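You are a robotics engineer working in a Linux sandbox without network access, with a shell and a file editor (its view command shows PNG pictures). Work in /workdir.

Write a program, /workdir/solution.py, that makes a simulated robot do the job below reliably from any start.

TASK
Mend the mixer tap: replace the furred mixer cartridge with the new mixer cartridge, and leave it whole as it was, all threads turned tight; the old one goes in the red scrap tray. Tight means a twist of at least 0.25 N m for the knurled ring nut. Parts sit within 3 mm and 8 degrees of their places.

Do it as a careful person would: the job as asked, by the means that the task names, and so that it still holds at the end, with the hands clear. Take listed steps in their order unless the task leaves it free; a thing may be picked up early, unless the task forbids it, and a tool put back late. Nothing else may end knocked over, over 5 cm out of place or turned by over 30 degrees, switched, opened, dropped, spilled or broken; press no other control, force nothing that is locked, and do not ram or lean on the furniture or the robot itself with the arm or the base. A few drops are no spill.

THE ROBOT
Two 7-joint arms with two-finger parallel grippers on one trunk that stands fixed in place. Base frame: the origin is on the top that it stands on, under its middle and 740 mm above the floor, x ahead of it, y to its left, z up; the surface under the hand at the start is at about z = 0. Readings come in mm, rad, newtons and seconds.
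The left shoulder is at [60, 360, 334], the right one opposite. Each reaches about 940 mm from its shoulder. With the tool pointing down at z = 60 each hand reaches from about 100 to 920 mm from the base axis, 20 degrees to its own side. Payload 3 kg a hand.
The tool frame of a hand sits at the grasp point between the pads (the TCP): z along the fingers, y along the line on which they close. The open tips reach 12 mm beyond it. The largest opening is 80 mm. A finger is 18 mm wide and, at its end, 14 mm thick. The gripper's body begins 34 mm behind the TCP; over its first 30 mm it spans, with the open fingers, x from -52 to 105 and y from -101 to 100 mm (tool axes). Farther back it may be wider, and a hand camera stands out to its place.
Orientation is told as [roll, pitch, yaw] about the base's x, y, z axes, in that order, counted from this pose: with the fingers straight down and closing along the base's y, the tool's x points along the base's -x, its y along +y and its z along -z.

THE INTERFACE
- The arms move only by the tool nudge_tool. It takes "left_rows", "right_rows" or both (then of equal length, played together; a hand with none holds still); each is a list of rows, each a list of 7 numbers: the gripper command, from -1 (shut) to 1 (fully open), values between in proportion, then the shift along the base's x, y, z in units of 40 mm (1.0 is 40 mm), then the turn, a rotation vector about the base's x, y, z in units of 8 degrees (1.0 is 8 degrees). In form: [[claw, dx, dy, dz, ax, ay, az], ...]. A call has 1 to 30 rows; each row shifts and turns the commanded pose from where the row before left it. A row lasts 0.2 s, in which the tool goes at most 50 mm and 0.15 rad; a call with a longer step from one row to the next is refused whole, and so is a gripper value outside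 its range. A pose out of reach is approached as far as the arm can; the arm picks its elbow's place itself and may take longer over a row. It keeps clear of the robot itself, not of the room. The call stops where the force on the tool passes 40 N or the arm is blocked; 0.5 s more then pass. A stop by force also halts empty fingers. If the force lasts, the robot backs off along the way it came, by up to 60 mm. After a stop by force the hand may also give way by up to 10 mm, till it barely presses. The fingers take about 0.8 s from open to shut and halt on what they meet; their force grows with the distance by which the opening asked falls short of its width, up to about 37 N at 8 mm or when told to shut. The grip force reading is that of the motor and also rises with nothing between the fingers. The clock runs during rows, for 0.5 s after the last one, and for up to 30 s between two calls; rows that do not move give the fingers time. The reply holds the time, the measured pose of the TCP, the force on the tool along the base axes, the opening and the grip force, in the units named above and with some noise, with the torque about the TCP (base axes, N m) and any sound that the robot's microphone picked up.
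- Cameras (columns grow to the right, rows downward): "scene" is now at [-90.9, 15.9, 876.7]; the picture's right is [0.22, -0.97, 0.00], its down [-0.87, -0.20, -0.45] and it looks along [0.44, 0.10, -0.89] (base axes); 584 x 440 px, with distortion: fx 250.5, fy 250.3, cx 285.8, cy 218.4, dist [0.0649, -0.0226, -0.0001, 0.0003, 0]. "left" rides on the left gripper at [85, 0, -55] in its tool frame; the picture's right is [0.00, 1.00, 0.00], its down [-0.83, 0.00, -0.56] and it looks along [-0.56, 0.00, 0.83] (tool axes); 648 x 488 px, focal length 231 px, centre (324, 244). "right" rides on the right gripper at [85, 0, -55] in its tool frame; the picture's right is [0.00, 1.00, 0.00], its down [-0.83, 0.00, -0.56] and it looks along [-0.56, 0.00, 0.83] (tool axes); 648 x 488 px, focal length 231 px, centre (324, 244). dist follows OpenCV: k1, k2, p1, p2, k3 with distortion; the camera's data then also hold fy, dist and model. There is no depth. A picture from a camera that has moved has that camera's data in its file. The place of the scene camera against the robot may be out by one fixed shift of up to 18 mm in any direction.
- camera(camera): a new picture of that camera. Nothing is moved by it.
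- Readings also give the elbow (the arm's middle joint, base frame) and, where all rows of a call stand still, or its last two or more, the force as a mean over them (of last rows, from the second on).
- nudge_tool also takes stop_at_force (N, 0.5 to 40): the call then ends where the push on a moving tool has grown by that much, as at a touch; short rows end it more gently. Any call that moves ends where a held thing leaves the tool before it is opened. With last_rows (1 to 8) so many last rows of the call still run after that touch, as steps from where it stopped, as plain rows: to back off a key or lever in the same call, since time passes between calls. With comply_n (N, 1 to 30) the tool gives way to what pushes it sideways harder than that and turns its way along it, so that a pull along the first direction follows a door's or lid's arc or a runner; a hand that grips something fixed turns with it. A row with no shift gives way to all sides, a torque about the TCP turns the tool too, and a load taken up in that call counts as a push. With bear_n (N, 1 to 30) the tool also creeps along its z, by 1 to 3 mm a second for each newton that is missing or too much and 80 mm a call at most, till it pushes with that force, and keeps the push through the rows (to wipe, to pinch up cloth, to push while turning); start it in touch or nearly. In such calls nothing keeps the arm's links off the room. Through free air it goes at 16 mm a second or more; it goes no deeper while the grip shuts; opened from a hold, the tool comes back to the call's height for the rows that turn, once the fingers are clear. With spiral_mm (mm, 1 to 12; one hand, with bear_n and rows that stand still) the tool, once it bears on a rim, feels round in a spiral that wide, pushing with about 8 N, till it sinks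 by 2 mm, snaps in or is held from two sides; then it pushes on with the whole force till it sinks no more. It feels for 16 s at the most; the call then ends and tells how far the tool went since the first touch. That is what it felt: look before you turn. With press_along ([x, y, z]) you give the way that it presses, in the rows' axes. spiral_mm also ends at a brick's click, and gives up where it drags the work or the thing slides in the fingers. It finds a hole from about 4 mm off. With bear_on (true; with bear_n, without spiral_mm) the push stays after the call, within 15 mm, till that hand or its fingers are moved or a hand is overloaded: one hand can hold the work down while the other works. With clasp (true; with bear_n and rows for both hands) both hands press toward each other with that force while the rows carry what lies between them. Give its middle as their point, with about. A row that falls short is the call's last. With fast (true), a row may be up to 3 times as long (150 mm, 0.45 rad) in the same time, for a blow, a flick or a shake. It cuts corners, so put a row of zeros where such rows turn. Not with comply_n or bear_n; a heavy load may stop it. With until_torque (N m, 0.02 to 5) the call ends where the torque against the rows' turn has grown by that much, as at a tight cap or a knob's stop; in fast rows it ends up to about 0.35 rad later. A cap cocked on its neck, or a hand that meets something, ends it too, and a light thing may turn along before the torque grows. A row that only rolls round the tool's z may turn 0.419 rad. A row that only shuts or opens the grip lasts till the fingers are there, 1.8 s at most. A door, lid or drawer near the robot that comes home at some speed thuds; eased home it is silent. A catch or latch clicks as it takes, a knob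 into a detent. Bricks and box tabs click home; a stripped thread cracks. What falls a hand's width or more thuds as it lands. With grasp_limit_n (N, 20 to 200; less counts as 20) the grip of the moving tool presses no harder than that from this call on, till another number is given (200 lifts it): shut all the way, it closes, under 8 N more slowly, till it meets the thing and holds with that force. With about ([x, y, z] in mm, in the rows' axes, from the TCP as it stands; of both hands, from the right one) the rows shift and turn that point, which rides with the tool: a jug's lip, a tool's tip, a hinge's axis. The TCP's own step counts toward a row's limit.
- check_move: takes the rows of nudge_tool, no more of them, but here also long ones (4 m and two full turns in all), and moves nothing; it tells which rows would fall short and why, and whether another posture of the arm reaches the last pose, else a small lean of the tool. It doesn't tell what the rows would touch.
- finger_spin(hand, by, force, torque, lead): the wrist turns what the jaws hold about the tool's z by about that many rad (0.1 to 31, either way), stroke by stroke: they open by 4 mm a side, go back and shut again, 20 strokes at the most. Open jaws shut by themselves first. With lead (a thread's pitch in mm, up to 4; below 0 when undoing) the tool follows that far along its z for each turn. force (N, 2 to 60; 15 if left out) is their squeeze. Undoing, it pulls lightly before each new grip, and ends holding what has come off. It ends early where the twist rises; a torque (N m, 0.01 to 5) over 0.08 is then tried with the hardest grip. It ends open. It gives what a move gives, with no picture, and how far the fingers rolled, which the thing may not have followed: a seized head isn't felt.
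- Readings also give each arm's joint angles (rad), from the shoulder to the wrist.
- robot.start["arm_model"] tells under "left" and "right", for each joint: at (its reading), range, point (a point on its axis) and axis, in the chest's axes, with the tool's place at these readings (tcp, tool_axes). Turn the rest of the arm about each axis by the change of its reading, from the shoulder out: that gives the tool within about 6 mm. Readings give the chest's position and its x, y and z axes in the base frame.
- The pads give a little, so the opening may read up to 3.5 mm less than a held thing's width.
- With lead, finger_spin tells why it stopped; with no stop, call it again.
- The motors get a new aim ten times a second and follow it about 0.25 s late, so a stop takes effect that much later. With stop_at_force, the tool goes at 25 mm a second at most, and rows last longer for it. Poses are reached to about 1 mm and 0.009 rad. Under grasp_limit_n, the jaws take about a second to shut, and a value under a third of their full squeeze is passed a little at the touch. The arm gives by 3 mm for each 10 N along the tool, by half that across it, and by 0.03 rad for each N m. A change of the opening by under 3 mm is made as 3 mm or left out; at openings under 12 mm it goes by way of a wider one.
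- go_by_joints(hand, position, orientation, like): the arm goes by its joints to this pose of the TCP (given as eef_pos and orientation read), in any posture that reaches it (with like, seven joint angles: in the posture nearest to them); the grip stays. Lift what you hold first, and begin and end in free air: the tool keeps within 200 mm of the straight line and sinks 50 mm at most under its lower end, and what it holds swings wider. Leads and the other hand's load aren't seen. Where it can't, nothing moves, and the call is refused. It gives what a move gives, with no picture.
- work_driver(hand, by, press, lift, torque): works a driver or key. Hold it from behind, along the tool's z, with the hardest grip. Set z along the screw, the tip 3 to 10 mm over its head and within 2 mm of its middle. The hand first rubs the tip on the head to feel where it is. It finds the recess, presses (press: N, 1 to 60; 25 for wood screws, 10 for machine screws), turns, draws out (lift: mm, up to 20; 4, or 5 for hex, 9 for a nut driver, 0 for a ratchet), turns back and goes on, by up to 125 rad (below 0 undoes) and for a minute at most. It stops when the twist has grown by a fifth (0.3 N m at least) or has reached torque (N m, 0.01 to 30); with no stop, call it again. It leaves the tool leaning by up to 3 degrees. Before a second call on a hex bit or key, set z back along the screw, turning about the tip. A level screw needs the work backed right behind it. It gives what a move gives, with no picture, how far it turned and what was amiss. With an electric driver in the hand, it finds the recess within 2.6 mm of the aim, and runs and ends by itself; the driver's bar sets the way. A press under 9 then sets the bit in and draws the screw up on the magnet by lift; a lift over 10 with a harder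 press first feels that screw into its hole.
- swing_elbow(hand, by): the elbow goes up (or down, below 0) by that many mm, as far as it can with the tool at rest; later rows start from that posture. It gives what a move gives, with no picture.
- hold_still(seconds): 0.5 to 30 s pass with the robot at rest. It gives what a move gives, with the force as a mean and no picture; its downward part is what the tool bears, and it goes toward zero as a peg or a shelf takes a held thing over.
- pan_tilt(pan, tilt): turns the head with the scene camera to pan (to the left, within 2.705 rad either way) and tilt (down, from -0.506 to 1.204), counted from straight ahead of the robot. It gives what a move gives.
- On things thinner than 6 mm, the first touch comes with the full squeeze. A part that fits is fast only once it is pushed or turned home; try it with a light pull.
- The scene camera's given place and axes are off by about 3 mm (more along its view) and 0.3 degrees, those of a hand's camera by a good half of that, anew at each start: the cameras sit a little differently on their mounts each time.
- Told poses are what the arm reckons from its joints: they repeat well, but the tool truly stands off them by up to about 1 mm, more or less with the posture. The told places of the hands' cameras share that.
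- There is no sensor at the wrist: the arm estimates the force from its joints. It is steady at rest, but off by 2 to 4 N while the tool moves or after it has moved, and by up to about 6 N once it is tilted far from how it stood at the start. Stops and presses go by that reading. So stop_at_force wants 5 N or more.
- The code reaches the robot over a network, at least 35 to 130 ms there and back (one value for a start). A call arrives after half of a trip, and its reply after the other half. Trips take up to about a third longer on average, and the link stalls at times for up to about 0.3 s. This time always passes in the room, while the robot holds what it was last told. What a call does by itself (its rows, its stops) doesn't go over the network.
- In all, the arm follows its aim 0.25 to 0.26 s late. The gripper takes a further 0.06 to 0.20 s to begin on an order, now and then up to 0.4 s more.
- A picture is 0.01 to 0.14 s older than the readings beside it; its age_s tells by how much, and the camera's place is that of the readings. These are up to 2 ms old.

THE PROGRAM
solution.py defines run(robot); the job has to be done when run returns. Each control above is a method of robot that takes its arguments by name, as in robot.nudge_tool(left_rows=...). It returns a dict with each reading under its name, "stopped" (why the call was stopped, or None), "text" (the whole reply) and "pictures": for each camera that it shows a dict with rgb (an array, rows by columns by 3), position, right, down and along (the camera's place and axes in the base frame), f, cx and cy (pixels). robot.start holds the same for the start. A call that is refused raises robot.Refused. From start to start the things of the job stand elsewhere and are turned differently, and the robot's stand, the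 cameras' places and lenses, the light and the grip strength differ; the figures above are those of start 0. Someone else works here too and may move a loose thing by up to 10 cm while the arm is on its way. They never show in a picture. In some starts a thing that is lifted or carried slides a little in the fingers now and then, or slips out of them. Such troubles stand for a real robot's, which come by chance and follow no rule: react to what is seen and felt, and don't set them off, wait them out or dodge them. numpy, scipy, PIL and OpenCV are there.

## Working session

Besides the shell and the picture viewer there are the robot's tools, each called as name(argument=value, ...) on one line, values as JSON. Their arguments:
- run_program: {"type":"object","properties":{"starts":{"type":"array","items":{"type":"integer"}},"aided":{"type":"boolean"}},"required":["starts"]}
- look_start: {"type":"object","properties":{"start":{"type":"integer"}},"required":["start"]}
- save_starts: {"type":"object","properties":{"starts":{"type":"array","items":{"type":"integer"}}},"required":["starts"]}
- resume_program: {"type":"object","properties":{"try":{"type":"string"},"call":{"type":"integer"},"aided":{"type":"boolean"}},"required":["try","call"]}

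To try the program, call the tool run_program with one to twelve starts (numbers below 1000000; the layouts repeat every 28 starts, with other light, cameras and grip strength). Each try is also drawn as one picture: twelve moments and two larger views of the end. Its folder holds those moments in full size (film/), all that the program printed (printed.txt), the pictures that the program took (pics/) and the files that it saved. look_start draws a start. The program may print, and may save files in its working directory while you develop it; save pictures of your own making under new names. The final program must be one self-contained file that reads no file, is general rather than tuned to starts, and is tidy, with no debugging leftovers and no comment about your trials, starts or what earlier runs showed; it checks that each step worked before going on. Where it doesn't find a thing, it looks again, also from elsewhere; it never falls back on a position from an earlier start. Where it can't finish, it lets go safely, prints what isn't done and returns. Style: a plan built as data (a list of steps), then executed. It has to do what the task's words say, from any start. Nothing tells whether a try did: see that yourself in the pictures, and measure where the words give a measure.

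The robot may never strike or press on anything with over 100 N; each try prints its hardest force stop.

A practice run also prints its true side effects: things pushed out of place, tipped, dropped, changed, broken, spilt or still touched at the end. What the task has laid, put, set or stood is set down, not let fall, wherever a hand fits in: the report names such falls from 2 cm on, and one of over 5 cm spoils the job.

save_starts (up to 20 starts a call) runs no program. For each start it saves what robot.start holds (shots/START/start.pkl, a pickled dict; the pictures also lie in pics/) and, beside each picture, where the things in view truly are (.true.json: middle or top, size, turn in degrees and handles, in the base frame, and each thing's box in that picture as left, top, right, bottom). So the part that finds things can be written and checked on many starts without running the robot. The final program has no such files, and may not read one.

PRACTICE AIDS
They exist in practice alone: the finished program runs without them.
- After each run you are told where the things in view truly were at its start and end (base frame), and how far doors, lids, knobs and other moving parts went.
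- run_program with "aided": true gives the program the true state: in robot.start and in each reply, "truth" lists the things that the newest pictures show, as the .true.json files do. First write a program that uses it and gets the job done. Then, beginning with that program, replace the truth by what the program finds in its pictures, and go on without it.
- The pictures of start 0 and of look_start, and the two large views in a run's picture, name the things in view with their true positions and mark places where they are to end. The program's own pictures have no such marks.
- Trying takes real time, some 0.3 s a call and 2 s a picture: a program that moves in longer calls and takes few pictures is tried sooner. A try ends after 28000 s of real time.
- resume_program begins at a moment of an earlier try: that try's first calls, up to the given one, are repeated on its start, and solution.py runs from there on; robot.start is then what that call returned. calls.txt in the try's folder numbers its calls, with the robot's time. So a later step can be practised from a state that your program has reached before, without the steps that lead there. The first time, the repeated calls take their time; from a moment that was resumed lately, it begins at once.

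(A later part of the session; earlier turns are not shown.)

```bash
cd /workdir; cat src/a_geometry.py src/b1_things.py src/b2_vision.py
```

```text
"""Replace the cartridge of a mixer tap. Lengths are in mm, angles in rad, forces in N.

Every thing has a 4x4 pose with its origin on its underside, z up its axis and x towards its
front (spout, handle, lug, printed face). The job itself is the list PLAN at the end.
"""
from contextlib import suppress
from dataclasses import dataclass
from itertools import chain, islice, product

import cv2
import numpy as np
from scipy.ndimage import map_coordinates
from scipy.optimize import least_squares
from scipy.sparse.csgraph import dijkstra
from scipy.spatial.transform import Rotation

DEG = np.pi / 180
HANDS = ('left', 'right')
OTHER = {'left': 'right', 'right': 'left'}


class Failure(Exception):
    """A step could not be done."""


# ---------------------------------------------------------------------------------- poses

def spin(axis, angle):
    """Rotation matrices about the x, y or z axis (0, 1, 2)."""
    angle = np.asarray(angle, float)
    i, j = (axis + 1) % 3, (axis + 2) % 3
    matrix = np.zeros(angle.shape + (3, 3))
    matrix[..., axis, axis] = 1
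    matrix[..., i, i] = matrix[..., j, j] = np.cos(angle)
    matrix[..., j, i] = np.sin(angle)
    matrix[..., i, j] = -np.sin(angle)
    return matrix


def pose(x=0.0, y=0.0, z=0.0, heading=0.0, pitch=0.0):
    result = np.eye(4)
    result[:3, :3] = spin(2, heading) @ spin(1, pitch)
    result[:3, 3] = x, y, z
    return result


def twisted(step):
    """The pose made of a shift and a rotation vector."""
    result = pose(*step[:3])
    result[:3, :3] = Rotation.from_rotvec(step[3:]).as_matrix()
    return result


def stepped(place, step):
    """A pose shifted and turned on the spot, in base axes."""
    result = twisted(step)
    result[:3, :3] = result[:3, :3] @ place[:3, :3]
    result[:3, 3] += place[:3, 3]
    return result


def difference(start, end):
    """Shift and rotation vector from one pose to another, in base axes."""
    turn = Rotation.from_matrix(end[:3, :3] @ start[:3, :3].T).as_rotvec()
    return np.r_[end[:3, 3] - start[:3, 3], turn]


def alike(a, b, within=12.0):
    """Whether two poses differ by less than so many mm and degrees."""
    return np.abs(difference(a, b) / (1, 1, 1, DEG, DEG, DEG)).max() < within


def raised(place, height):
    return pose(z=height) @ place


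def turned(place, angle):
    return stepped(place, (0, 0, 0, 0, 0, angle))


def heading_of(place):
    return np.arctan2(place[1, 0] - place[0, 1], place[0, 0] + place[1, 1])


def stands(place):
    return place[2, 2] > np.cos(7 * DEG)


def apart(a, b):
    """Level distance between two poses."""
    return np.linalg.norm(a[:2, 3] - b[:2, 3])


def wrap(angle, period=2 * np.pi):
    return (angle + period / 2) % period - period / 2


def carry(place, points):
    return points @ place[:3, :3].T + place[:3, 3]


FINGERS_DOWN = np.diag([1.0, -1.0, -1.0, 1.0])
ZERO_ORIENTATION = np.diag([-1.0, 1.0, -1.0])


def grasp(height, side=0.0, lean=0.0):
    """Tool pose on a thing's axis; the hand camera is towards the angle `side` from its front."""
    return pose(z=height, heading=side, pitch=lean) @ FINGERS_DOWN


# ----------------------------------------------------------------------------------- arms

SHOULDER = {'left': np.array([60.0, 360.0, 334.0]), 'right': np.array([60.0, -360.0, 334.0])}
MIRROR = {'left': -1, 'right': 1}
UPPER_ARM, ELBOW_OFFSET, FOREARM, WRIST_OFFSET, TOOL = 316.0, 82.5, 384.0, 88.0, 207.0
LINKS = np.array([[0, 0, 0], [0, 0, 0], [ELBOW_OFFSET, 0, UPPER_ARM], [-ELBOW_OFFSET, 0, FOREARM],
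                  [0, 0, 0], [-WRIST_OFFSET, 0, 0], [0, 0, TOOL]])
JOINT_MIN = np.array([-2.862, -1.728, -2.862, 0.5, -2.862, -0.576, -3.648])
JOINT_MAX = np.array([2.862, 1.728, 2.862, 3.037, 2.862, 3.124, 2.077])


def beads(start, end, radius, count):
    """A row of balls (x, y, z, radius)."""
    return [(*centre, radius) for centre in np.linspace(start, end, count)]


LINK_BALLS = [np.array(balls) for balls in (
    beads((0, 0, 0), (0, -75, 0), 56, 3) + beads((0, -40, -70), (0, 0, -150), 58, 2),
    beads((0, 0, 0), (0, 75, 0), 56, 3) + beads((0, 45, 70), (0, 0, 160), 58, 3),
    beads((-82.5, 0, -110), (-40, 30, -30), 56, 3) + beads((0, 0, 0), (0, 58, 0), 55, 2),
    beads((82.5, -58, -384), (0, 0, -290), 56, 4) + [(0, 0, -230, 56)],
    beads((0, 10, -190), (0, 80, -120), 48, 3) + beads((0, 85, -70), (0, 80, 0), 46, 2)
    + [(0, 35, 0, 50)],
    beads((88, -8, 0), (0, 0, 0), 50, 3) + [(0, 0, -38, 45), (0, 0, 45, 45)],
    beads((0, -72, -75), (0, 72, -75), 33, 5) + beads((0, -80, -54), (0, 80, -54), 22, 6)
    + [(0, 0, -122, 46), (-28, 0, -58, 24), (50, 0, -75, 22), (85, 0, -58, 26)])]
SHOULDER_BALLS = sum(len(balls) for balls in LINK_BALLS[:2])
INNER_BALLS = sum(len(balls) for balls in LINK_BALLS[:5])


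def link_frames(hand, joints):
    """Axes and origins of the seven links for each row of joint angles; the last is the tool."""
    joints = np.atleast_2d(joints)
    axes, origin = np.eye(3), np.tile(SHOULDER[hand], (len(joints), 1))
    all_axes, origins = [], []
    for k, link in enumerate(LINKS):
        axes = axes @ (spin(1, joints[:, k]) if k % 2 else spin(2, MIRROR[hand] * joints[:, k]))
        origin = origin + axes @ link
        all_axes.append(axes)
        origins.append(origin)
    return np.stack(all_axes, 1), np.stack(origins, 1)


def tool_pose(hand, joints):
    axes, origins = link_frames(hand, joints)
    result = pose(*origins[0, -1])
    result[:3, :3] = axes[0, -1]
    return result


def arm_balls(hand, joints, load=()):
    """Centres and radii of balls that cover the arm, and of the extra ones at the tool."""
    axes, origins = link_frames(hand, joints)
    groups = [(k, balls * (1, MIRROR[hand], 1, 1)) for k, balls in enumerate(LINK_BALLS)]
    groups.append((6, np.reshape(load, (-1, 4))))
    centres = [origins[:, k, None] + balls[:, :3] @ axes[:, k].transpose(0, 2, 1)
               for k, balls in groups]
    return np.concatenate(centres, 1), np.concatenate([balls[:, 3] for _, balls in groups])


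def joint_room(joints):
    return np.minimum(joints - JOINT_MIN, JOINT_MAX - joints).min(-1)


def angle_about(a, b, axis):
    return np.arctan2((np.cross(a, b) * axis).sum(-1), (a * b).sum(-1))


def postures(hand, target):
    """Joint angles that give the tool pose: one row per solution and angle of the last joint."""
    mirror, tool_z = MIRROR[hand], target[:3, 2]
    q7 = np.arange(JOINT_MIN[6], JOINT_MAX[6], 0.025)
    wrist_x, axis6 = (target[:3, :3] @ spin(2, -mirror * q7))[:, :, :2].transpose(2, 0, 1)
    wrist = target[:3, 3] - TOOL * tool_z + WRIST_OFFSET * wrist_x - SHOULDER[hand]
    span = np.linalg.norm(wrist, axis=1, keepdims=True)
    line = wrist / span
    upper, fore = np.hypot(UPPER_ARM, ELBOW_OFFSET), np.hypot(FOREARM, ELBOW_OFFSET)
    found = []
    with np.errstate(invalid='ignore'):
        at_shoulder = (np.arccos((upper ** 2 + span ** 2 - fore ** 2) / (2 * upper * span))
                       + np.arctan2(ELBOW_OFFSET, UPPER_ARM))
        at_wrist = (np.arccos((fore ** 2 + span ** 2 - upper ** 2) / (2 * fore * span))
                    + np.arctan2(ELBOW_OFFSET, FOREARM))
        along_x, along_z = (line * wrist_x).sum(1, keepdims=True), line @ tool_z[:, None]
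        for wrist_sign in (1, -1):
            q6 = (np.arctan2(-along_x, along_z)
                  + wrist_sign * np.arccos(np.cos(at_wrist) / np.hypot(along_x, along_z)))
            axis5 = np.cos(q6) * tool_z - np.sin(q6) * wrist_x
            outward = (line * np.cos(at_wrist) - axis5) / np.sin(at_wrist)
            axis3 = line * np.cos(at_shoulder) + outward * np.sin(at_shoulder)
            axis4 = np.cross(outward, line)
            for sign in (1, -1):
                q1 = np.arctan2(sign * axis3[:, 1], sign * axis3[:, 0])
                axis2 = spin(2, q1)[:, :, 1]
                found.append(np.column_stack([
                    mirror * q1, sign * np.arccos(axis3[:, 2]),
                    mirror * angle_about(axis2, axis4, axis3), at_shoulder + at_wrist,
                    mirror * angle_about(axis4, axis6, axis5), wrap(q6 - 1.3) + 1.3, q7]))
        found = np.concatenate(found)
        return found[joint_room(found) > 0.1]


def follow(hand, joints, step, parts=6):
    """The postures that the arm passes when the tool makes a straight step (shift and turn)."""
    units = np.array([1e-3] * 3 + [1.0] * 3)
    start, passed = tool_pose(hand, joints), [np.array(joints, float)]
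    for share in np.arange(1, parts + 1) / parts:
        goal, now = stepped(start, np.asarray(step) * share), passed[-1]
        for _ in range(3):
            axes, origins = (item[0] for item in link_frames(hand, now))
            hinges = np.array([axes[k, :, 1] if k % 2 else MIRROR[hand] * axes[k, :, 2]
                               for k in range(7)])
            levers = origins[6] - np.vstack([SHOULDER[hand], origins[:6]])
            jacobian = np.hstack([np.cross(hinges, levers), hinges]) * units
            error = difference(tool_pose(hand, now), goal) * units
            now = now + jacobian @ np.linalg.solve(jacobian.T @ jacobian + 1e-5 * np.eye(6), error)
        passed.append(now)
    return np.array(passed)


# ------------------------------------------------------------------------------ obstacles

def block(centre, half, radius=0.0, pitch=0.0):
    """A box that is grown by a radius."""
    return pose(*centre, pitch=pitch), np.array(half, float), radius


def column(radius, height):
    return block((0, 0, height / 2), (0.6 * radius, 0.6 * radius, height / 2 - 0.2 * radius),
                 0.4 * radius)


def placed(place, blocks):
    return [(place @ frame, half, radius) for frame, half, radius in blocks]


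def block_gap(blocks, centres, radii, far=80.0):
    """For each posture, the least gap between its balls and the blocks, up to `far`."""
    gap = np.full(len(centres), far)
    low, high = centres.min(0) - radii[:, None], centres.max(0) + radii[:, None]
    for frame, half, radius in blocks:
        middle, reach = frame[:3, 3], np.abs(frame[:3, :3]) @ half + radius + far
        near = ((low < middle + reach) & (high > middle - reach)).all(1)
        if near.any():
            beyond = np.abs((centres[:, near] - middle) @ frame[:3, :3]) - half
            outside = np.linalg.norm(np.maximum(beyond, 0), axis=-1)
            distance = outside + np.minimum(beyond.max(-1), 0)
            gap = np.minimum(gap, (distance - radius - radii[near]).min(-1))
    return gap


def ball_gap(centres, radii, other_centres, other_radii):
    squares = ((centres ** 2).sum(-1)[:, :, None] + (other_centres ** 2).sum(-1)[:, None]
               - 2 * centres @ other_centres.transpose(0, 2, 1))
    return (np.sqrt(np.maximum(squares, 0)) - radii[:, None] - other_radii).min((1, 2))


TRUNK = [block((-80, 0, 475), (0, 0, 385), 12, pitch=-0.197), block((-100, 0, 880), (0, 0, 0), 80),
         column(50, 80), block((-12, 0, 98), (83, 20, 13), 5)]
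ARM_FOOT = {hand: block((33, SHOULDER[hand][1], 60), (92, 60, 45), 37) for hand in HANDS}
ARM_POST = {hand: block((60, SHOULDER[hand][1], 240), (0, 0, 100), 60) for hand in HANDS}
ROOM = [block((-1000, 0, 0), (520, 2000, 450)), block((0, 1200, 0), (2000, 500, 450)),
        block((0, -1200, 0), (2000, 500, 450))]
ARM_BERTH = 22.0  # the robot keeps its arms this much farther apart than from its body


def robot_gap(hand, centres, radii, other_joints=None):
    """Gap between an arm's balls and the rest of the robot."""
    outer = centres[:, INNER_BALLS:], radii[INNER_BALLS:]
    gaps = [block_gap(TRUNK + [ARM_FOOT[OTHER[hand]], ARM_POST[OTHER[hand]]], centres, radii),
            block_gap([ARM_FOOT[hand]], *outer),
            ball_gap(*outer, centres[:, :SHOULDER_BALLS], radii[:SHOULDER_BALLS])]
    if other_joints is not None:
        gaps.append(ball_gap(centres, radii, *arm_balls(OTHER[hand], other_joints)) - ARM_BERTH)
    return np.min(gaps, 0)


def awkwardness(joints):
    """How far postures are from the plain one with the elbow up and the joints well in range."""
    return (10 * np.abs(joints[..., 2]) + 8 * np.abs(joints[..., 4])
            + 25 * np.maximum(0, -0.6 - joints[..., 1])
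            + 80 * np.maximum(0, 0.35 - joint_room(joints)))


def between(start, end, step=0.04):
    """The postures on the straight way, by the joints, from one to another."""
    return np.linspace(start, end, int(np.abs(end - start).max() / step) + 2)


def joint_distance(a, b):
    return np.linalg.norm((a - b) * (1.0, 1.0, 0.8, 0.8, 0.5, 0.5, 0.3), axis=-1)


def steady(joints):
    """Which postures are fit to stop at: well in range, and the upper arm not bolt upright."""
    return (joint_room(joints) > 0.08) & (np.abs(joints[..., 1]) > 0.12)


def stepping_stones(hand, start, goal, slack, rng):
    """Grow a tree of free moves from each end till they meet; return the postures on that way."""
    def grow(tree, target):
        branch = tree[joint_distance(np.array([way[-1] for way in tree]), target).argmin()]
        line = between(branch[-1], target)
        free = np.cumprod(slack(line) > 0).astype(bool)
        stops = line[free & steady(line)][::-1][3 * (not free[-1])::8][::-1]
        tree += [[*branch, *stops[:k + 1]] for k in range(len(stops))]
        return free[-1]

    trees = [[start]], [[goal]]
    for count in range(1200):
        ours, theirs = trees[count % 2], trees[1 - count % 2]
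        if count < 2:
            target = follow(hand, ours[0][0], (0, 0, 160, 0, 0, 0), 4)[-1]
        elif count % 6 < 2:
            target = ours[rng.integers(len(ours))][-1] + rng.normal(0, 0.3, 7)
        else:
            target = start + rng.uniform(-0.2, 1.2, 7) * (goal - start) + rng.normal(0, 0.25, 7)
            target[[1, 3]] = rng.uniform((-1.1, 0.7), (0.8, 2.7))
            target[5] = np.pi - target[1] - target[3]
            if count % 6 < 4:
                outward = rng.uniform(-2.7, 2.7)
                target[:6] = rest_posture(outward, target[1] / 2 - 0.5, target[3])[:6]
        grow(ours, np.clip(target, JOINT_MIN + 0.1, JOINT_MAX - 0.1))
        if grow(theirs, ours[-1][-1]):
            return np.array(ours[-1] + theirs[-1])
    return None


def find_path(hand, start, goal, slack, banned=()):
    """Postures from start to goal between which `slack` stays positive, or None."""
    stones = stepping_stones(hand, start, goal, slack, np.random.default_rng(len(banned)))
    if stones is None:
        return None
    nodes = np.vstack([start, goal, stones[steady(stones)]])
    cost, clear = joint_distance(nodes[:, None], nodes) + 0.15, set()
    for a, b in banned:
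        cost[np.ix_(joint_distance(nodes, a) < 0.1, joint_distance(nodes, b) < 0.1)] = 0
    while (before := dijkstra(cost, indices=0, return_predecessors=True)[1])[1] >= 0:
        route = [1]
        while route[0]:
            route.insert(0, before[route[0]])
        for i, j in zip(route, route[1:]):
            if (i, j) not in clear and slack(between(nodes[i], nodes[j])).min() < -2:
                cost[i, j] = cost[j, i] = 0
< truncated lines 355-513 >
..., (138, 42), (160, 41), (185, 42))),
               ('red', on_leaflet((-153, 77), (-117, 128))),
               ('brass', on_leaflet((35, 203), (65, 203))),
               ('white', on_leaflet((30, 290), (100, 290), (170, 290), (-185, 230), (-118, 225),
                                    (-80, 215), (-12, 215), (112, 225), (115, 170), (-190, 85),
                                    (-118, 80), (-15, 80), (15, 120), (88, 110), (150, 15)))],
        grain=20),
    'old cartridge': Part(
        spots=[('no blue', np.concatenate([circle(10, z, 6) for z in (8, 20, 32)]))], **CARTRIDGE),
    'new cartridge': Part(
        spots=[('blue', np.concatenate([circle(11, z, 6) for z in (5, 12, 19)])),
               ('no blue', circle(32, 18)), ('no blue', circle(3, 74))], **CARTRIDGE),
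    'nut': Part(
        [column(25, 18)], balls=[(0, 0, 12, 26)],
        spots=[('brass', circle(19, 17.5)), ('no brass', circle(38, 9))],
        edges=[rim(23.9, 17.5), rim(13.15, 17.5, (180, 90)), rim(24.1, 0.5, (0, -90)),
               wall(24.3, 2, 15), rim(21, 0, BELOW), rim(13.15, 14.5, BELOW)],
        period=0, top=17.5, width=48.2, grip_height=18, waist=(9, 48.2),
        seat=99, mouth=114, push=4),
    'shroud': Part(
        [column(28, 31)], balls=[(0, 0, 16, 31)], spots=[],
        edges=[rim(27.4, 31), rim(13.4, 31, (180, 90)), rim(27.5, 0.5, (0, -90)), wall(27.5, 2, 29),
               rim(25.3, 0, BELOW), rim(13.4, 29.5, BELOW)],
        period=0, top=31, width=54.6, grip_height=29, waist=(16, 54.6),
        seat=93, mouth=117, push=22),
    'ring': Part(
        [column(12, 10)], balls=[(0, 0, 5, 14)],
        spots=[('red', circle(9.5, 10))],
        edges=[rim(11.9, 10), square(5.3, 10, (180, 90), spacing=1.5), rim(11.9, 0, (0, -90)),
               wall(12, 1, 9), square(5.3, 0, BELOW, spacing=1.5)],
        period=np.pi / 2, grain=4, top=10, width=22.8, grip_height=13, waist=(5, 22.8), lies=ROLLED,
        seat=127, mouth=154, push=22),
    'lever': Part(
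        [column(24, 30), block((50, 0, 26), (30, 11, 10))],
        balls=[(0, 0, 15, 27), (45, 0, 23, 14), (70, 0, 29, 14)],
        spots=[(colour, grid(range(30, 76, 9), (-5, 5), 28)) for colour in ('no table', 'no red')],
        edges=[rim(21, 27.8, (45, 90)), rim(24, 24.8, (0, 45)), wall(24, 2, 23), handle_edges(),
               rim(23.8, 0.3, (0, -90)), rim(13, 0, BELOW), square(5.3, 5.5, BELOW, spacing=1.5)]
        + [rim(2.8, 27.8, ABOVE, (-4, y)) for y in (-8, 8)],
        top=28, width=47.6, grip_height=17, waist=(6, 47.6),
        sides=(0, 20, 38, 142, 160, 180, 200, 218, 322, 340), lies=((180, -4.5), (90, 9), (-90, 9)),
        seat=132, mouth=154, push=10),
}


# --------------------------------------------------------------------------------- vision

def ramp(values, low, high):
    return np.clip((values - low) / (high - low), 0, 1)


class View:
    """One picture with its camera's pose, as maps of colours and edges."""

    def __init__(self, picture, mount, arms=(), whites=None):
        self.arms = arms  # blocks that stand for the arms in the picture
        self.told = pose(*picture['position'])
        self.told[:3, :3] = np.column_stack([picture[key] for key in ('right', 'down', 'along')])
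        self.frame = self.told @ mount
        self.focal = np.array([picture['f'], picture.get('fy', picture['f'])])
        self.centre = np.array([picture['cx'], picture['cy']]) - 0.5
        self.distortion = picture.get('dist')
        self.light = np.log(np.asarray(picture['rgb'], np.float32) + 8)
        self.size = np.array(self.light.shape[1::-1])
        self.glare = np.median(picture['rgb'], -1) > 248
        # The robot's own white shell sets the white balance: the palm fills a hand picture's foot.
        shell = (self.light[-20:].reshape(-1, 3) if whites is None
                 else self.sample(self.light, self.project(whites)))
        self.light -= np.median(shell, 0)
        self.cache = {}

    def project(self, points, frame=None):
        frame = self.frame if frame is None else frame
        local = (points - frame[:3, 3]) @ frame[:3, :3]
        flat = np.clip(local[..., :2] / np.maximum(local[..., 2:], 1e-3), -30, 30)
        if self.distortion is not None:
            k1, k2, p1, p2, k3 = self.distortion
            x, y = flat[..., :1], flat[..., 1:]
            r2 = np.minimum(x * x + y * y, 2.5)
            flat = (flat * (1 + r2 * (k1 + r2 * (k2 + r2 * k3)) + 2 * (p1 * y + p2 * x))
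                    + r2 * (p2, p1))
        return flat * self.focal + self.centre

    def shows(self, pixels):
        return ((pixels > 1) & (pixels < self.size - 2)).all(-1)

    def sample(self, image, pixels):
        columns, rows = np.moveaxis(np.clip(np.rint(pixels), 0, self.size - 1).astype(int), -1, 0)
        return image[rows, columns]

    def smooth_sample(self, image, pixels):
        rows_columns = np.moveaxis(pixels[..., ::-1], -1, 0)
        return map_coordinates(image, rows_columns, order=1, mode='nearest')

    def in_sight(self, points, blocks):
        """Which points are in the picture and not behind one of the blocks."""
        hidden = np.zeros(self.glare.shape, np.uint8)
        for frame, half, radius in blocks:
            corners = carry(frame, (np.array(list(np.ndindex(2, 2, 2))) * 2 - 1) * (half + radius))
            cv2.fillConvexPoly(hidden, cv2.convexHull(self.project(corners).astype(np.int32)), 1)
        pixels = self.project(points)
        return self.shows(pixels) & (self.sample(hidden, pixels) == 0)

    def has(self, colour, points):
        return self.sample(self.layer(colour), self.project(points))

    def layer(self, name, blur=0.0):
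        """A map of how much each pixel has a colour, or (complex) of the edges' directions."""
        if (name, blur) not in self.cache:
            if blur:
                sharp = self.layer(name)
                channels = sharp.view(np.float32).reshape(*sharp.shape, -1)
                blurred = cv2.GaussianBlur(channels, (0, 0), blur)
                self.cache[name, blur] = blurred.view(sharp.dtype).reshape(sharp.shape)
            else:
                self.cache[name, blur] = self.edge_map() if name == 'edges' else self.colour(name)
        return self.cache[name, blur]

    def colour(self, name):
        if name.startswith('no '):
            return 1 - self.layer(name[3:])
        red, green, blue = np.moveaxis(cv2.GaussianBlur(self.light, (0, 0), 0.7), -1, 0)
        warm, cold = red - green, blue - green
        return {
            'green': ramp(-warm, 0.08, 0.16) * ramp(-cold, -0.08, 0.02),
            'red': ramp(warm, 0.25, 0.45) * ramp(cold, -0.5, -0.35) * ramp(-cold, -0.35, -0.2),
            'blue': ramp(cold, 0.2, 0.4) * ramp(-warm, 0.0, 0.12),
            'brass': ramp(-cold, 0.3, 0.5) * ramp(-warm, -0.6, -0.45),
            'white': ramp(-np.hypot(warm, cold), -0.13, -0.07) * ramp(green, -0.7, -0.4),
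            'table': np.maximum(ramp(-np.hypot(warm - 0.05, cold + 0.14), -0.12, -0.08)
                                * ramp(green, -1.0, -0.7), self.glare),
        }[name].astype(np.float32)

    def edge_map(self):
        soft = cv2.GaussianBlur(self.light, (0, 0), 0.8)
        slope = (cv2.Sobel(soft, -1, 1, 0) + 1j * cv2.Sobel(soft, -1, 0, 1)) / 8
        strength = (np.abs(slope) ** 2).mean(-1)
        return ((slope ** 2).mean(-1) / (strength + 0.02 ** 2)).astype(np.complex64)

    def outline(self, edges, place):
        """The points of a thing's edges that face the camera, their pixels and pixel normals."""
        eye = carry(np.linalg.inv(place), self.frame[:3, 3]) - edges[:, 0]
        first, second = ((edges[:, k] * eye).sum(1) > 0 for k in (2, 3))
        sharp = (edges[:, 2] * edges[:, 3]).sum(1) < 0.9
        edges = edges[(first != second) | (first & sharp)]
        pixels = self.project(carry(place, edges[:, 0]))
        along = self.project(carry(place, edges[:, 0] + edges[:, 1])) - pixels
        normals = along[:, ::-1] * (1, -1) / (np.linalg.norm(along, axis=1, keepdims=True) + 1e-9)
        shown = self.shows(pixels)
        return edges[shown], pixels[shown], normals[shown]

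    def edge_matches(self, edges, place, reach, inside=None):
        """Where, within `reach` pixels across each edge, the picture has an edge; and how clear."""
        edges, pixels, normals = self.outline(edges, place)
        offsets = np.arange(-reach - 1, reach + 1.1, 0.5)
        probes = pixels[:, None] + offsets[:, None] * normals[:, None]
        sideways = (normals[:, ::-1] * (1, -1))[:, None]
        profile = np.stack([np.mean([self.smooth_sample(channel, probes + k * sideways)
                                     for k in (-1, 0, 1)], 0)
                            for channel in np.moveaxis(np.exp(self.light / 2), -1, 0)], -1)
        rise = np.linalg.norm(profile[:, 2:] - profile[:, :-2], axis=-1)
        rise /= profile[:, 1:-1].mean((1, 2))[:, None]
        offsets, probes = offsets[1:-1], probes[:, 1:-1]
        appeal = rise * np.exp(-(offsets / (1.5 * reach)) ** 2)
        if inside:
            before, after = (self.smooth_sample(self.layer(inside), probes + k * normals[:, None])
                             for k in (-3, 3))
            appeal *= np.abs(before - after) > 0.6
        appeal[:, 1:-1] *= (rise[:, 1:-1] >= rise[:, 2:]) & (rise[:, 1:-1] > rise[:, :-2])
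        rows, best = np.arange(len(edges)), appeal[:, 1:-1].argmax(1) + 1
        low, peak, high = (rise[rows, best + k] for k in (-1, 0, 1))
        shift = offsets[best] + 0.25 * np.clip((high - low) / (2 * peak - low - high + 1e-9), -1, 1)
        clear = ramp(appeal[rows, best], 0.02, 0.07)
        return edges[:, 0], pixels + shift[:, None] * normals, normals, clear


def fit_edges(views, edges, place, freedom, reaches=(5, 3, 2, 1.5), inside=None, mount=None):
    """Move a thing's pose till its edges lie on those of the pictures.

    `freedom` is how far each shift and turn in base axes may be off; `mount` is the same
    for the camera's seat, which is then corrected too. Returns the pose, the camera's correction
    and the share of the edges that were found.
    """
    spread = np.r_[freedom, np.zeros(6) if mount is None else mount]
    free, values = spread > 0, np.zeros(12)

    def misses(guess, matches):
        values[free] = guess * spread[free]
        moved, seat = stepped(place, values[:6]), twisted(values[6:])
        return np.concatenate([
            ((view.project(carry(moved, points), frame @ seat) - found) * normals).sum(1)
            for view, frame, (points, found, normals, _) in zip(views, frames, matches)])

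    frames, guess = [view.frame for view in views], np.zeros(free.sum())
    for reach in reaches:
        matches = [view.edge_matches(edges, stepped(place, values[:6]), reach, inside)
                   for view in views]
        clear = np.concatenate([match[3] for match in matches])
        if clear.sum() < 8:
            return place, np.eye(4), 0.0
        scale = reach / 4

        def residuals(trial):
            miss = misses(trial, matches) / scale
            return np.r_[np.sign(miss) * np.sqrt(clear * np.log1p(miss ** 2)), trial]

        guess = least_squares(residuals, guess, max_nfev=12).x
        miss = misses(guess, matches)
        for view, frame in zip(views, frames):
            view.frame = frame @ twisted(values[6:])
    return stepped(place, values[:6]), twisted(values[6:]), np.mean(clear * (np.abs(miss) < 0.8))


def best_fit(views, edges, starts, freedom, reaches=(5, 3, 2, 1.5), inside=None):
    """Fit from several starting poses, the first being the likeliest; return pose and quality."""
    fits = [fit_edges(views, edges, start, freedom, reaches, inside) for start in starts]
    return max(enumerate(fits), key=lambda item: item[1][2] + 0.03 * (item[0] == 0))[1][::2]


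def likeness(view, thing, base, guesses, step, outline):
    """How well a thing matches a picture at each guess (x, y, heading); 1 is perfect."""
    def pixels_of(points):
        points = carry(base, points)
        level = (points[:, 0] + 1j * points[:, 1]) * np.exp(1j * guesses[:, 2:])
        return view.project(np.stack([level.real + guesses[:, :1], level.imag + guesses[:, 1:2],
                                      points[:, 2] + 0 * level.real], -1))

    depth = view.frame[2, 3] * 1.2
    blur = round(0.35 * step * view.focal[0] / depth, 1)
    scores = []
    for colour, points in thing.spots:
        pixels = pixels_of(points)
        scores.append((view.sample(view.layer(colour, blur), pixels) * view.shows(pixels)).mean(1))
    if outline is not None:
        pixels = pixels_of(outline[:, 0])
        along = (pixels_of(outline[:, 0] + outline[:, 1]) - pixels) @ (1, 1j)
        direction = -np.conj(along) ** 2 / (np.abs(along) ** 2 + 1e-9)
        match = (view.sample(view.layer('edges', blur), pixels) * direction).real
        match = (match * view.shows(pixels)).sum(1) / (len(outline) or 1)
        scores += [np.maximum(1.5 * match, 0)] * 2
    return np.prod(np.add(scores, 0.05) / 1.05, 0) ** (1 / len(scores))


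def search(views, thing, near, extent, sweep, edges=False, allowed=None):
    """The pose at which a thing best matches the pictures, and how well it does.

    It is looked for within a square round the pose `near`, and turned by up to `sweep` either way.
    """
    size = max(np.linalg.norm(half[:2]) + radius + np.linalg.norm(frame[:2, 3])
               for frame, half, radius in thing.blocks)
    step = thing.grain * (1 if edges or thing.grain > 10 else 2)
    turn = min(2 * step / size, 0.5) if sweep else 0.0
    span = np.arange(-extent, extent + step / 2, step)
    headings = np.arange(turn / 2 - sweep, sweep, turn) if turn else [0.0]
    guesses = np.stack(np.meshgrid(span, span, headings), -1).reshape(-1, 3) + (*near[:2, 3], 0)
    if allowed is not None:
        guesses = guesses[allowed(guesses[:, :2])]
    base, outlines, wide = pose(*-near[:2, 3]) @ near, [None] * len(views), sweep or extent > 60
    if edges:
        upper = thing.edges[(thing.edges[:, 2:] @ base[2, :3]).max(1) > 0.5]
        outlines = [upper if wide else view.outline(thing.edges, near)[0] for view in views]
        outlines = [line[::len(line) // 50 + 1] if len(line) else upper for line in outlines]
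    moves = np.unique((np.array(list(np.ndindex(3, 3, 3))) - 1) * (1, 1, turn > 0), axis=0)
    for _ in range(4):
        scores = np.concatenate([
            np.mean([likeness(view, thing, base, chunk, step, outline)
                     for view, outline in zip(views, outlines)], 0)
            for chunk in np.array_split(guesses, len(guesses) // 20000 + 1)])
        order = np.argsort(-scores)[:150 if wide else 8]
        (x, y, heading), score = guesses[order[0]], scores[order[0]]
        step, turn = step / 2, turn / 2
        guesses = (guesses[order, None] + moves * (step, step, turn)).reshape(-1, 3)
        guesses = np.unique(guesses.round(4), axis=0)
    return pose(x, y, 0, heading) @ base, score
```

```bash
cd /workdir; sed -n 1,165p src/b1_things.py
```

```text
# --------------------------------------------------------------------------------- things
# An edge is a row of four vectors: a point, the tangent and the normals of its two faces.

def unit(angle, slope=0.0):
    angle = np.asarray(angle, float)
    return np.stack([np.cos(angle) * np.cos(slope), np.sin(angle) * np.cos(slope),
                     np.sin(slope) + 0 * angle], -1)


def circle(radius, z, count=12, centre=(0, 0)):
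    return radius * unit(np.arange(count) * 2 * np.pi / count) + (*centre, z)


def rim(radius, z, slopes=(0, 90), centre=(0, 0)):
    """A level circular edge between two faces whose normals have these slopes."""
    count = int(10 + 2.2 * radius)
    angles = np.arange(count) * 2 * np.pi / count
    return np.stack([circle(radius, z, count, centre), unit(angles + np.pi / 2)]
                    + [unit(angles, slope * DEG) for slope in slopes], 1)


def ridge(start, end, normals, spacing=2.5):
    """A straight edge."""
    along = np.subtract(end, start)
    count = int(np.linalg.norm(along) / spacing) + 1
    points = start + along * (np.arange(count)[:, None] + 0.5) / count
    return np.array([[point, along / np.linalg.norm(along), *normals] for point in points])


def square(half, z, slopes=(0, 90), corner=0.5, spacing=2.5):
    """The level edges of a square, without its corners."""
    side = ridge((half, corner - half, z), (half, half - corner, z),
                 [unit(0, slope * DEG) for slope in slopes], spacing)
    return np.concatenate([side @ spin(2, k * np.pi / 2).T for k in range(4)])


def wall(radius, low, high):
    """A cylinder's side: it shows an edge only where it is seen grazingly."""
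    return np.concatenate([
        ridge(radius * unit(angle) + (0, 0, low), radius * unit(angle) + (0, 0, high),
              unit([angle - 6 * DEG, angle + 6 * DEG]), 3.5)
        for angle in np.arange(0, 360, 12) * DEG])


def post(half, low, high):
    """The upright edges of a square bar."""
    corner = ridge((half, half, low), (half, half, high), unit([0, np.pi / 2]))
    return np.concatenate([corner @ spin(2, k * np.pi / 2).T for k in range(4)])


def slab(centre, half, rounding, spacing=4.0):
    """The outline of a level slab whose upper and lower edges are rounded."""
    edges, core = [], np.subtract(half, rounding)
    for slope in np.arange(-82.5, 90, 15) * DEG:
        for angle in np.arange(4) * np.pi / 2:
            middle = centre + core * (unit(angle) + (0, 0, np.sign(slope)))
            middle += rounding * unit(angle, slope)
            reach = (core - 2) * unit(angle + np.pi / 2)
            normals = [unit(angle, slope + side * 7.5 * DEG) for side in (-1, 1)]
            edges.append(ridge(middle - reach, middle + reach, normals, spacing))
    return np.concatenate(edges)


def handle_edges():
    edges = slab((43, 0, 17.8), (40, 10.9, 3.4), 1.8, 2.5) @ spin(1, -10 * DEG).T
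    return edges[edges[:, 0, 0] > 25]


def grid(xs, ys, z):
    return np.array([(x, y, z) for x in xs for y in ys], float)


def on_leaflet(*places):
    """Points of the leaflet's face, given across from its middle and up from its lower edge."""
    return np.array([(95 - up * np.sin(30 * DEG), across, up * np.cos(30 * DEG))
                     for across, up in places])


@dataclass
class Thing:
    """What a thing takes up and looks like."""
    blocks: list
    spots: list  # (colour, points); 'no' before a colour means any other
    edges: list = ()
    period: float = 2 * np.pi  # the turn after which it looks the same; 0 if it is round
    colour: str = None  # if given, only borders of this colour count as its edges
    grain: float = 5.0  # the step in which it is searched for

    def __post_init__(self):
        self.edges = np.concatenate(self.edges) if self.edges else None


@dataclass(kw_only=True)
class Part(Thing):
    """A part of the tap: also how it is held and how it goes on."""
    balls: list
    top: float  # its height on its axis
    width: float  # between the fingers
    grip_height: float
    waist: tuple  # the height and width at which it is taken from the side
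    sides: tuple = tuple(range(0, 360, 20))  # where the hand's camera may be, in degrees
    lies: tuple = ((180, 0), (90, 0))  # its roll and pitch when it has fallen over, in degrees
    seat: float  # the height of its underside on the tap
    mouth: float  # the same where it first meets the tap
    push: float  # the force that takes it home


ABOVE, BELOW = (75, 105), (-75, -105)  # the faces of an edge that shows from that side only
ROLLED = ((90, 0), (90, 30), (90, 60))
STEM_EDGES = [square(4.9, 79, spacing=1.5), post(4.9, 54, 78)]
CARTRIDGE = dict(
    blocks=[column(20, 42), column(8, 79)], balls=beads((0, 0, 16), (0, 0, 40), 23, 2),
    edges=STEM_EDGES + [rim(17.3, 0.7, (0, -90)), wall(17.5, 3, 35), rim(16.9, 38.1),
                        rim(12.2, 38.1, (0, -90)), wall(12, 40, 51), rim(12.1, 52.1)],
    period=np.pi / 2, top=79, width=9.6, grip_height=67, waist=(52, 23.8), sides=(0, 90, 180, 270),
    lies=ROLLED, seat=75, mouth=105, push=6)
LUG_ROOT = np.array([(17.5, y, z) for y in (-1, 1) for z in (27, 29, 31)])
PLATE_MIDDLE = 10.0  # how far in front of the tap's axis the middle of its plate is
TRAY_FLOOR = 4.0  # how high a part stands in a tray
STACK = ('old cartridge', 'nut', 'shroud', 'ring', 'lever')  # the parts on the tap, from below
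ON_STEM = ('ring', 'lever')  # those with a square hole
THINGS = {
    'tap': Thing(
        [block((10, 0, 7), (75, 75, 7)), column(28, 105), block((70, 0, 65), (50, 17, 18))],
        spots=[('green', grid(range(-55, 80, 22), (-64, -48), 14)),
               ('green', grid(range(-55, 80, 22), (48, 64), 14)),
               ('no green', np.concatenate([grid(range(-55, 80, 26), (-88, 88), 7),
                                            grid((-78, 98), range(-60, 61, 24), 7)])),
               ('no green', grid(range(40, 81, 10), (-6, 6), 75)),
               ('no table', grid(range(85, 116, 10), (-6, 6), 75))],
        edges=[slab((10, 0, 7), (75, 75, 7), 3)], colour='green', grain=14),
    'scrap tray': Thing(
        [block((side, 0, 15), (3, 65, 15)) for side in (-62, 62)]
        + [block((0, side, 15), (65, 3, 15)) for side in (-62, 62)],
        spots=[('red', square(55, 25, spacing=20)[:, 0]), ('red', circle(25, 4)),
               ('no red', square(78, 30, spacing=20)[:, 0])],
        edges=[square(65, 29, (-5, 75), corner=14, spacing=3)],
        period=np.pi / 2, colour='red', grain=16),
    'leaflet': Thing(
        [block((19, 0, 132), (3, 210, 153), pitch=-30 * DEG),
         block((-76, 0, 120), (3, 210, 122), pitch=9 * DEG), block((-10, 0, 60), (50, 210, 60))],
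        spots=[('green', on_leaflet((-160, 172), (-125, 183), (48, 40), (75, 52), (138, 92),
                                    (160, 93), (185, 92), (138, 42), (160, 41), (185, 42))),
               ('red', on_leaflet((-153, 77), (-117, 128))),
               ('brass', on_leaflet((35, 203), (65, 203))),
               ('white', on_leaflet((30, 290), (100, 290), (170, 290), (-185, 230), (-118, 225),
                                    (-80, 215), (-12, 215), (112, 225), (115, 170), (-190, 85),
                                    (-118, 80), (-15, 80), (15, 120), (88, 110), (150, 15)))],
        grain=20),
    'old cartridge': Part(
        spots=[('no blue', np.concatenate([circle(10, z, 6) for z in (8, 20, 32)]))], **CARTRIDGE),
    'new cartridge': Part(
        spots=[('blue', np.concatenate([circle(11, z, 6) for z in (5, 12, 19)])),
               ('no blue', circle(32, 18)), ('no blue', circle(3, 74))], **CARTRIDGE),
    'nut': Part(
        [column(25, 18)], balls=[(0, 0, 12, 26)],
        spots=[('brass', circle(19, 17.5)), ('no brass', circle(38, 9))],
        edges=[rim(23.9, 17.5), rim(13.15, 17.5, (180, 90)), rim(24.1, 0.5, (0, -90)),
               wall(24.3, 2, 15), rim(21, 0, BELOW), rim(13.15, 14.5, BELOW)],
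        period=0, top=17.5, width=48.2, grip_height=18, waist=(9, 48.2),
        seat=99, mouth=114, push=4),
    'shroud': Part(
        [column(28, 31)], balls=[(0, 0, 16, 31)], spots=[],
```

```bash
cd /workdir; cat src/c_rig.py
```

```text
# --------------------------------------------------------------------------------- motion

ROBOT_MARGIN, ROOM_MARGIN, NARROW_MARGIN, TRAVEL_MARGIN = 4.0, 15.0, 1.0, 20.0
CLUTTER_HEIGHT, UNSEEN_HEIGHT = 45.0, 420.0
SWEEP_STEP = 8 * DEG
SMALL_STEP = (1.5, 1.5, 1.5, DEG, DEG, DEG)  # below this the joints stick and then overshoot


@dataclass
class Stance:
    """A way to come straight down to a thing: the grasp and the postures from there upward."""
    hand: str
    hold: np.ndarray
    rise: float
    line: np.ndarray
    merit: float
    blocks: list  # what has to be kept clear of on that line
    load: np.ndarray
    margin: float


class Rig:
    """The robot's readings and moves, and the places of the things that it has to avoid."""

    def __init__(self, robot):
        self.robot, self.reading = robot, robot.start
        self.opening = {hand: 80.0 for hand in HANDS}
        self.at = {}
        self.astray = {}  # parts that have to be looked for, and where they were last
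        self.held = self.holder = self.in_hand = self.held_width = None
        self.aim, self.missed = None, []  # the tool pose last aimed at, and those that failed
        self.clutter = [block((0, 0, 0), (2000, 2000, UNSEEN_HEIGHT))]  # hands travel above this

    def call(self, control, **arguments):
        """Make a move; tell why it was stopped, if it was."""
        self.reading = getattr(self.robot, control)(**arguments)
        if self.held and self.width(self.holder) < self.held_width - 5:
            name, self.held = self.held, None
            self.astray[name] = self.tool(self.holder) @ self.in_hand
            raise Failure(f'the {name} has left the fingers')
        return self.reading['stopped']

    def tool(self, hand):
        result = pose(*self.reading[hand + '_eef_pos'])
        turn = Rotation.from_euler('xyz', self.reading[hand + '_orientation'])
        result[:3, :3] = turn.as_matrix() @ ZERO_ORIENTATION
        return result

    def joints(self, hand):
        return np.array(self.reading[hand + '_joint angles'], float)

    def force(self, hand):
        return np.array(self.reading[hand + '_contact_force'], float)

    def twist(self, hand):
        return self.reading[hand + '_moment'][2]

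    def width(self, hand):
        return self.reading[hand + '_grip_width']

    def rows(self, hand, step, pace):
        step = np.r_[step, np.zeros(6 - len(step))]
        count = max(np.linalg.norm(step[:3]) / pace, np.linalg.norm(step[3:]) / 0.14)
        count = int(count) + 1
        row = np.r_[self.opening[hand] / 40 - 1, step[:3] / 40, step[3:] / (8 * DEG)]
        row[1:] /= count
        return [row.tolist()] * count

    def step(self, hand, step, pace=20.0, **options):
        """Shift and turn the tool's aim, by `pace` mm a row at most."""
        rows = self.rows(hand, step, pace)
        for first in range(0, len(rows), 30):
            stopped = self.call('nudge_tool', **{hand + '_rows': rows[first:first + 30]}, **options)
            if stopped:
                return stopped
        return None

    def push_on(self, hand, step, pace=20.0):
        """Make a step that nothing should stop."""
        if self.step(hand, step, pace):
            raise Failure(f'the {hand} arm was stopped: {self.reading["stopped"]}')

    def move(self, hand, target, within=2.0):
        """Go straight to a pose in free air, correcting what the arm falls short."""
        for _ in range(4):
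            error = difference(self.tool(hand), target)
            if np.linalg.norm(error * (1, 1, 0.5, 60, 60, 20)) < within:
                return
            self.push_on(hand, error * np.where(np.abs(error) < SMALL_STEP, 0.6, 1))
        if np.linalg.norm(difference(self.tool(hand), target)[:3]) > within + 3:
            raise Failure(f'the {hand} hand does not get where it should')

    def feel(self, hand, height, force=7.0):
        """Go straight up or down to a height, or till a touch; tell how far short the tool is."""
        for _ in range(4):
            before = self.tool(hand)[2, 3]
            stopped = self.step(hand, (0, 0, height - before), 4, stop_at_force=force)
            if not stopped or abs(self.tool(hand)[2, 3] - before) < 0.7:
                break
        return abs(height - self.tool(hand)[2, 3])

    def grip(self, hand, opening):
        self.opening[hand] = float(np.clip(opening, 0, 80))
        if self.step(hand, np.zeros(3)):
            self.step(hand, np.zeros(3))

    def blocks(self, ignore=()):
        return ROOM + [item for name, place in self.at.items() if name not in ignore
                       for item in placed(place, THINGS[name].blocks)]

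    def load(self, hand, opening=None):
        """Balls that cover the fingers and what they hold, in the tool's frame."""
        half = (self.width(hand) if opening is None else opening) / 2
        balls = [(0, side * (half + out), z, radius) for side in (1, -1)
                 for out, z, radius in ((7, 1, 10), (22, -20, 16))]
        if self.held and hand == self.holder:
            cover = np.array(THINGS[self.held].balls)
            balls += list(np.c_[carry(self.in_hand, cover[:, :3]), cover[:, 3]])
        return np.array(balls, float)

    @staticmethod
    def slack(hand, joints, blocks, load, other_joints=None, margin=ROOM_MARGIN):
        """How much more room than they need the postures have; the load needs no margin."""
        centres, radii = arm_balls(hand, joints, load)
        links = len(radii) - len(load)
        height = (centres[..., 2] - radii)[:, SHOULDER_BALLS:links].min(1)
        room = block_gap(blocks, centres, radii + margin * (np.arange(len(radii)) < links))
        own = robot_gap(hand, centres, radii, other_joints) - ROBOT_MARGIN
        return np.min([own, room, height - 8], 0)

    def best_rest(self, hand, line):
        """The rest posture of the other arm that leaves this arm most room, and that room."""
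        idle = self.joints(OTHER[hand])
        choices = np.vstack([idle, REST_POSTURES])
        centres, radii = arm_balls(hand, line)
        gaps = ball_gap(centres.reshape(1, -1, 3), np.tile(radii, len(line)),
                        *arm_balls(OTHER[hand], choices)) - ARM_BERTH - ROBOT_MARGIN
        effort = np.abs(choices - idle).max(1)
        best = np.argmax(np.minimum(gaps, 45) - 5 * effort - 8 * (effort > 0))
        return choices[best], gaps[best]

    def stances(self, place, options, rise, ignore=(), opening=80.0, keep=5, margin=ROOM_MARGIN):
        """Stances at a place, best first, from options (hand, grasp, bonus)."""
        def merit(hand, joints, slack):
            effort = 2 * np.abs(joints - self.joints(hand)).max(1) + awkwardness(joints)
            return np.minimum(slack, 35) + 2 * np.minimum(slack - 16, 0) - effort

        blocks, ranked, found = self.blocks(ignore), [], []
        loads = {hand: self.load(hand, opening) for hand in HANDS}
        for hand, hold, bonus in options:
            joints = postures(hand, place @ hold)
            if not len(joints):
                continue
            bonus -= 40 * sum(alike(missed, place @ hold) for missed in self.missed)
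            joints = joints[np.argsort(awkwardness(joints))[:120:3]]
            slack = self.slack(hand, joints, blocks, loads[hand], None, margin)
            merits, unused = merit(hand, joints, slack) + bonus, slack > 0
            for k in np.argsort(-merits):
                if unused[k]:
                    ranked.append((merits[k], bonus, hand, hold, joints[k]))
                    unused &= np.abs(joints - joints[k]).max(1) > 0.7
        ranked.sort(key=lambda item: -item[0])
        for best, bonus, hand, hold, joints in ranked[:12 * keep]:
            if sum(stance.merit > best - 3 for stance in found) >= keep:
                break
            line = follow(hand, joints, (0, 0, rise, 0, 0, 0), 4)
            if (alike(tool_pose(hand, line[-1]), raised(place @ hold, rise), 1)
                    and joint_room(line).min() > 0.08):
                slack = np.minimum(self.slack(hand, line, blocks, loads[hand], None, margin),
                                   self.best_rest(hand, line)[1])
                if slack.min() > 0:
                    worth = merit(hand, line, slack).min() + bonus
                    found.append(Stance(hand, hold, rise, line, worth, blocks, loads[hand], margin))
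        return sorted(found, key=lambda stance: -stance.merit)[:keep]

    def sweep(self, hand, joints, limit, ignore=(), other_joints=None):
        """How far the hand can turn about the upright each way, and the postures on the way."""
        blocks, ends, passed = self.blocks(ignore), [], [joints[None]]
        for sign in (-1, 1):
            count = int(limit / SWEEP_STEP + 0.01)
            way = follow(hand, joints, (0, 0, 0, 0, 0, sign * count * SWEEP_STEP), count)[1:]
            free = ((self.slack(hand, way, blocks, self.load(hand), other_joints) > 0)
                    & (joint_room(way) > 0.12))
            count = np.cumprod(free).sum()
            ends.append(sign * count * SWEEP_STEP)
            passed.append(way[:count])
        return ends, np.concatenate(passed)

    def leeway(self, hand, goal):
        """A function that tells what room postures have to spare on the way to a goal.

        Near both ends it asks for no more room than these have.
        """
        start, idle = self.joints(hand), self.joints(OTHER[hand])
        blocks, load = self.blocks(), self.load(hand) + (0, 0, 0, 8)

        def spare(joints):
            centres, radii = arm_balls(hand, joints, load)
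            above = block_gap(self.clutter, centres[:, INNER_BALLS:], radii[INNER_BALLS:])
            slack = self.slack(hand, joints, blocks, load, idle)
            return np.c_[slack, above - ROOM_MARGIN] - TRAVEL_MARGIN

        ends = np.array([start, goal])
        lack, wrists = np.maximum(0, 4 - spare(ends)), link_frames(hand, ends)[1][:, 5:]

        def eased(joints):
            away = np.linalg.norm(link_frames(hand, joints)[1][:, None, 5:] - wrists, axis=-1)
            nearness = ramp(-away.max(-1, keepdims=True), -260, -100)
            return (spare(joints) + (lack * nearness).max(1)).min(1)

        return eased

    def leads_down(self, stance, joints):
        """Whether the tool can go down from a posture at the top of a stance."""
        hand, idle = stance.hand, self.joints(OTHER[stance.hand])
        line = follow(hand, joints, (0, 0, -stance.rise, 0, 0, 0), 4)
        slack = self.slack(hand, line, stance.blocks, stance.load, idle, stance.margin)
        return slack.min() > 0 and awkwardness(line).max() < awkwardness(stance.line).max() + 22

    def straight_way(self, stance):
        """A level and a sloping step that carry the tool to the top of a stance, or none."""
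        hand, goal = stance.hand, stance.line[-1]
        leeway, direct = self.leeway(hand, goal), difference(self.tool(hand), tool_pose(hand, goal))
        angle = np.linalg.norm(direct[3:])
        other_way = np.r_[direct[:3], direct[3:] * (1 - 2 * np.pi / max(angle, 1.0))]
        for share, whole in product((0, 0.5, 1), (direct, other_way)[:1 + (angle > 1)]):
            level = share * whole * (1, 1, 0, 1, 1, 1)
            legs = [leg for leg in (level, whole - level)[::-1 if whole[2] > 0 else 1] if leg.any()]
            way = self.joints(hand)[None]
            for leg in legs:
                parts = len(self.rows(hand, leg, 25))
                way = np.vstack([way, follow(hand, way[-1], leg, parts)[1:]])
            if (np.abs(np.diff(way, axis=0)).max(initial=0) < 0.4 and joint_room(way).min() > 0.08
                    and leeway(way).min() > 0 and self.leads_down(stance, way[-1])):
                return legs
        return []

    def glide(self, hand, start, end):
        """Go by the joints between two postures, in pieces along which the tool runs straight.

        Tells whether the arm has kept to the postures asked for.
        """
        line = np.linspace(start, end, 11)
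        way = link_frames(hand, line)[1][:, -1]
        if (np.linalg.norm(way - np.linspace(way[0], way[-1], 11), axis=1).max() > 110
                or way[:, 2].min() < min(way[0, 2], way[-1, 2]) - 30):
            middle = line[3 + np.minimum(np.abs(line[3:8, 1]), 0.15).argmax()]
            return self.glide(hand, start, middle) and self.glide(hand, middle, end)
        target = tool_pose(hand, end)
        angles = Rotation.from_matrix(target[:3, :3] @ ZERO_ORIENTATION).as_euler('xyz')
        if self.call('go_by_joints', hand=hand, position=target[:3, 3].tolist(),
                     orientation=angles.tolist(), like=end.tolist()):
            raise Failure(f'the {hand} arm was stopped on its way: {self.reading["stopped"]}')
        return np.abs(self.joints(hand) - end).max() < 0.3

    def travel(self, hand, goal):
        """Bring an arm to a posture round all obstacles; tell whether there was a way."""
        banned = []
        for _ in range(8):
            off = np.diff(link_frames(hand, [self.joints(hand), goal])[1], axis=0)
            if np.abs(off).max() < 25 and abs(self.joints(hand)[6] - goal[6]) < 0.3:
                return True
            route = find_path(hand, self.joints(hand), goal, self.leeway(hand, goal), banned)
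            if route is None:
                return False
            for leg in zip(route, route[1:]):
                try:
                    if not self.glide(hand, *leg):
                        break
                except self.robot.Refused:
                    banned.append(leg)
                    break
        return False

    def rest(self, hand):
        return self.travel(hand, rest_posture(110 * DEG))

    def make_way(self, hand, line):
        """Move the other arm out of the way of this arm's postures, if it is in it."""
        other = OTHER[hand]
        rest = self.best_rest(hand, line)[0]
        return self.travel(other, rest) or self.rest(hand) and self.travel(other, rest)

    def reach(self, stance):
        """Bring an arm to the top of a stance, gently if it is laden; tell whether it got there."""
        hand, goal = stance.hand, stance.line[-1]
        legs = self.straight_way(stance) if self.held and hand == self.holder else []
        for leg in legs:
            self.push_on(hand, leg)
        if (legs and alike(self.tool(hand), tool_pose(hand, goal))
                and self.leads_down(stance, self.joints(hand))):
            return True
        return self.travel(hand, goal) or self.rest(OTHER[hand]) and self.travel(hand, goal)

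    def allows(self, hand, step):
        """Whether the robot would make a step in full."""
        rows = self.rows(hand, step, 40)
        return 'short' not in self.robot.check_move(**{hand + '_rows': rows})['text']

    def get_to(self, stance, place):
        """Go to the top of a stance; tell whether the tool is there and can go down."""
        hand, self.aim = stance.hand, place @ stance.hold
        if self.make_way(hand, stance.line) and self.reach(stance):
            self.move(hand, raised(self.aim, stance.rise))
            if self.allows(hand, (0, 0, -stance.rise)):
                return True
        self.missed.append(self.aim)
        return False

    def approach(self, stances, place):
        """Go to the top of the first stance that can be reached, and return it."""
        for stance in stances:
            if self.get_to(stance, place):
                return stance
        raise Failure('no arm can get there')
```

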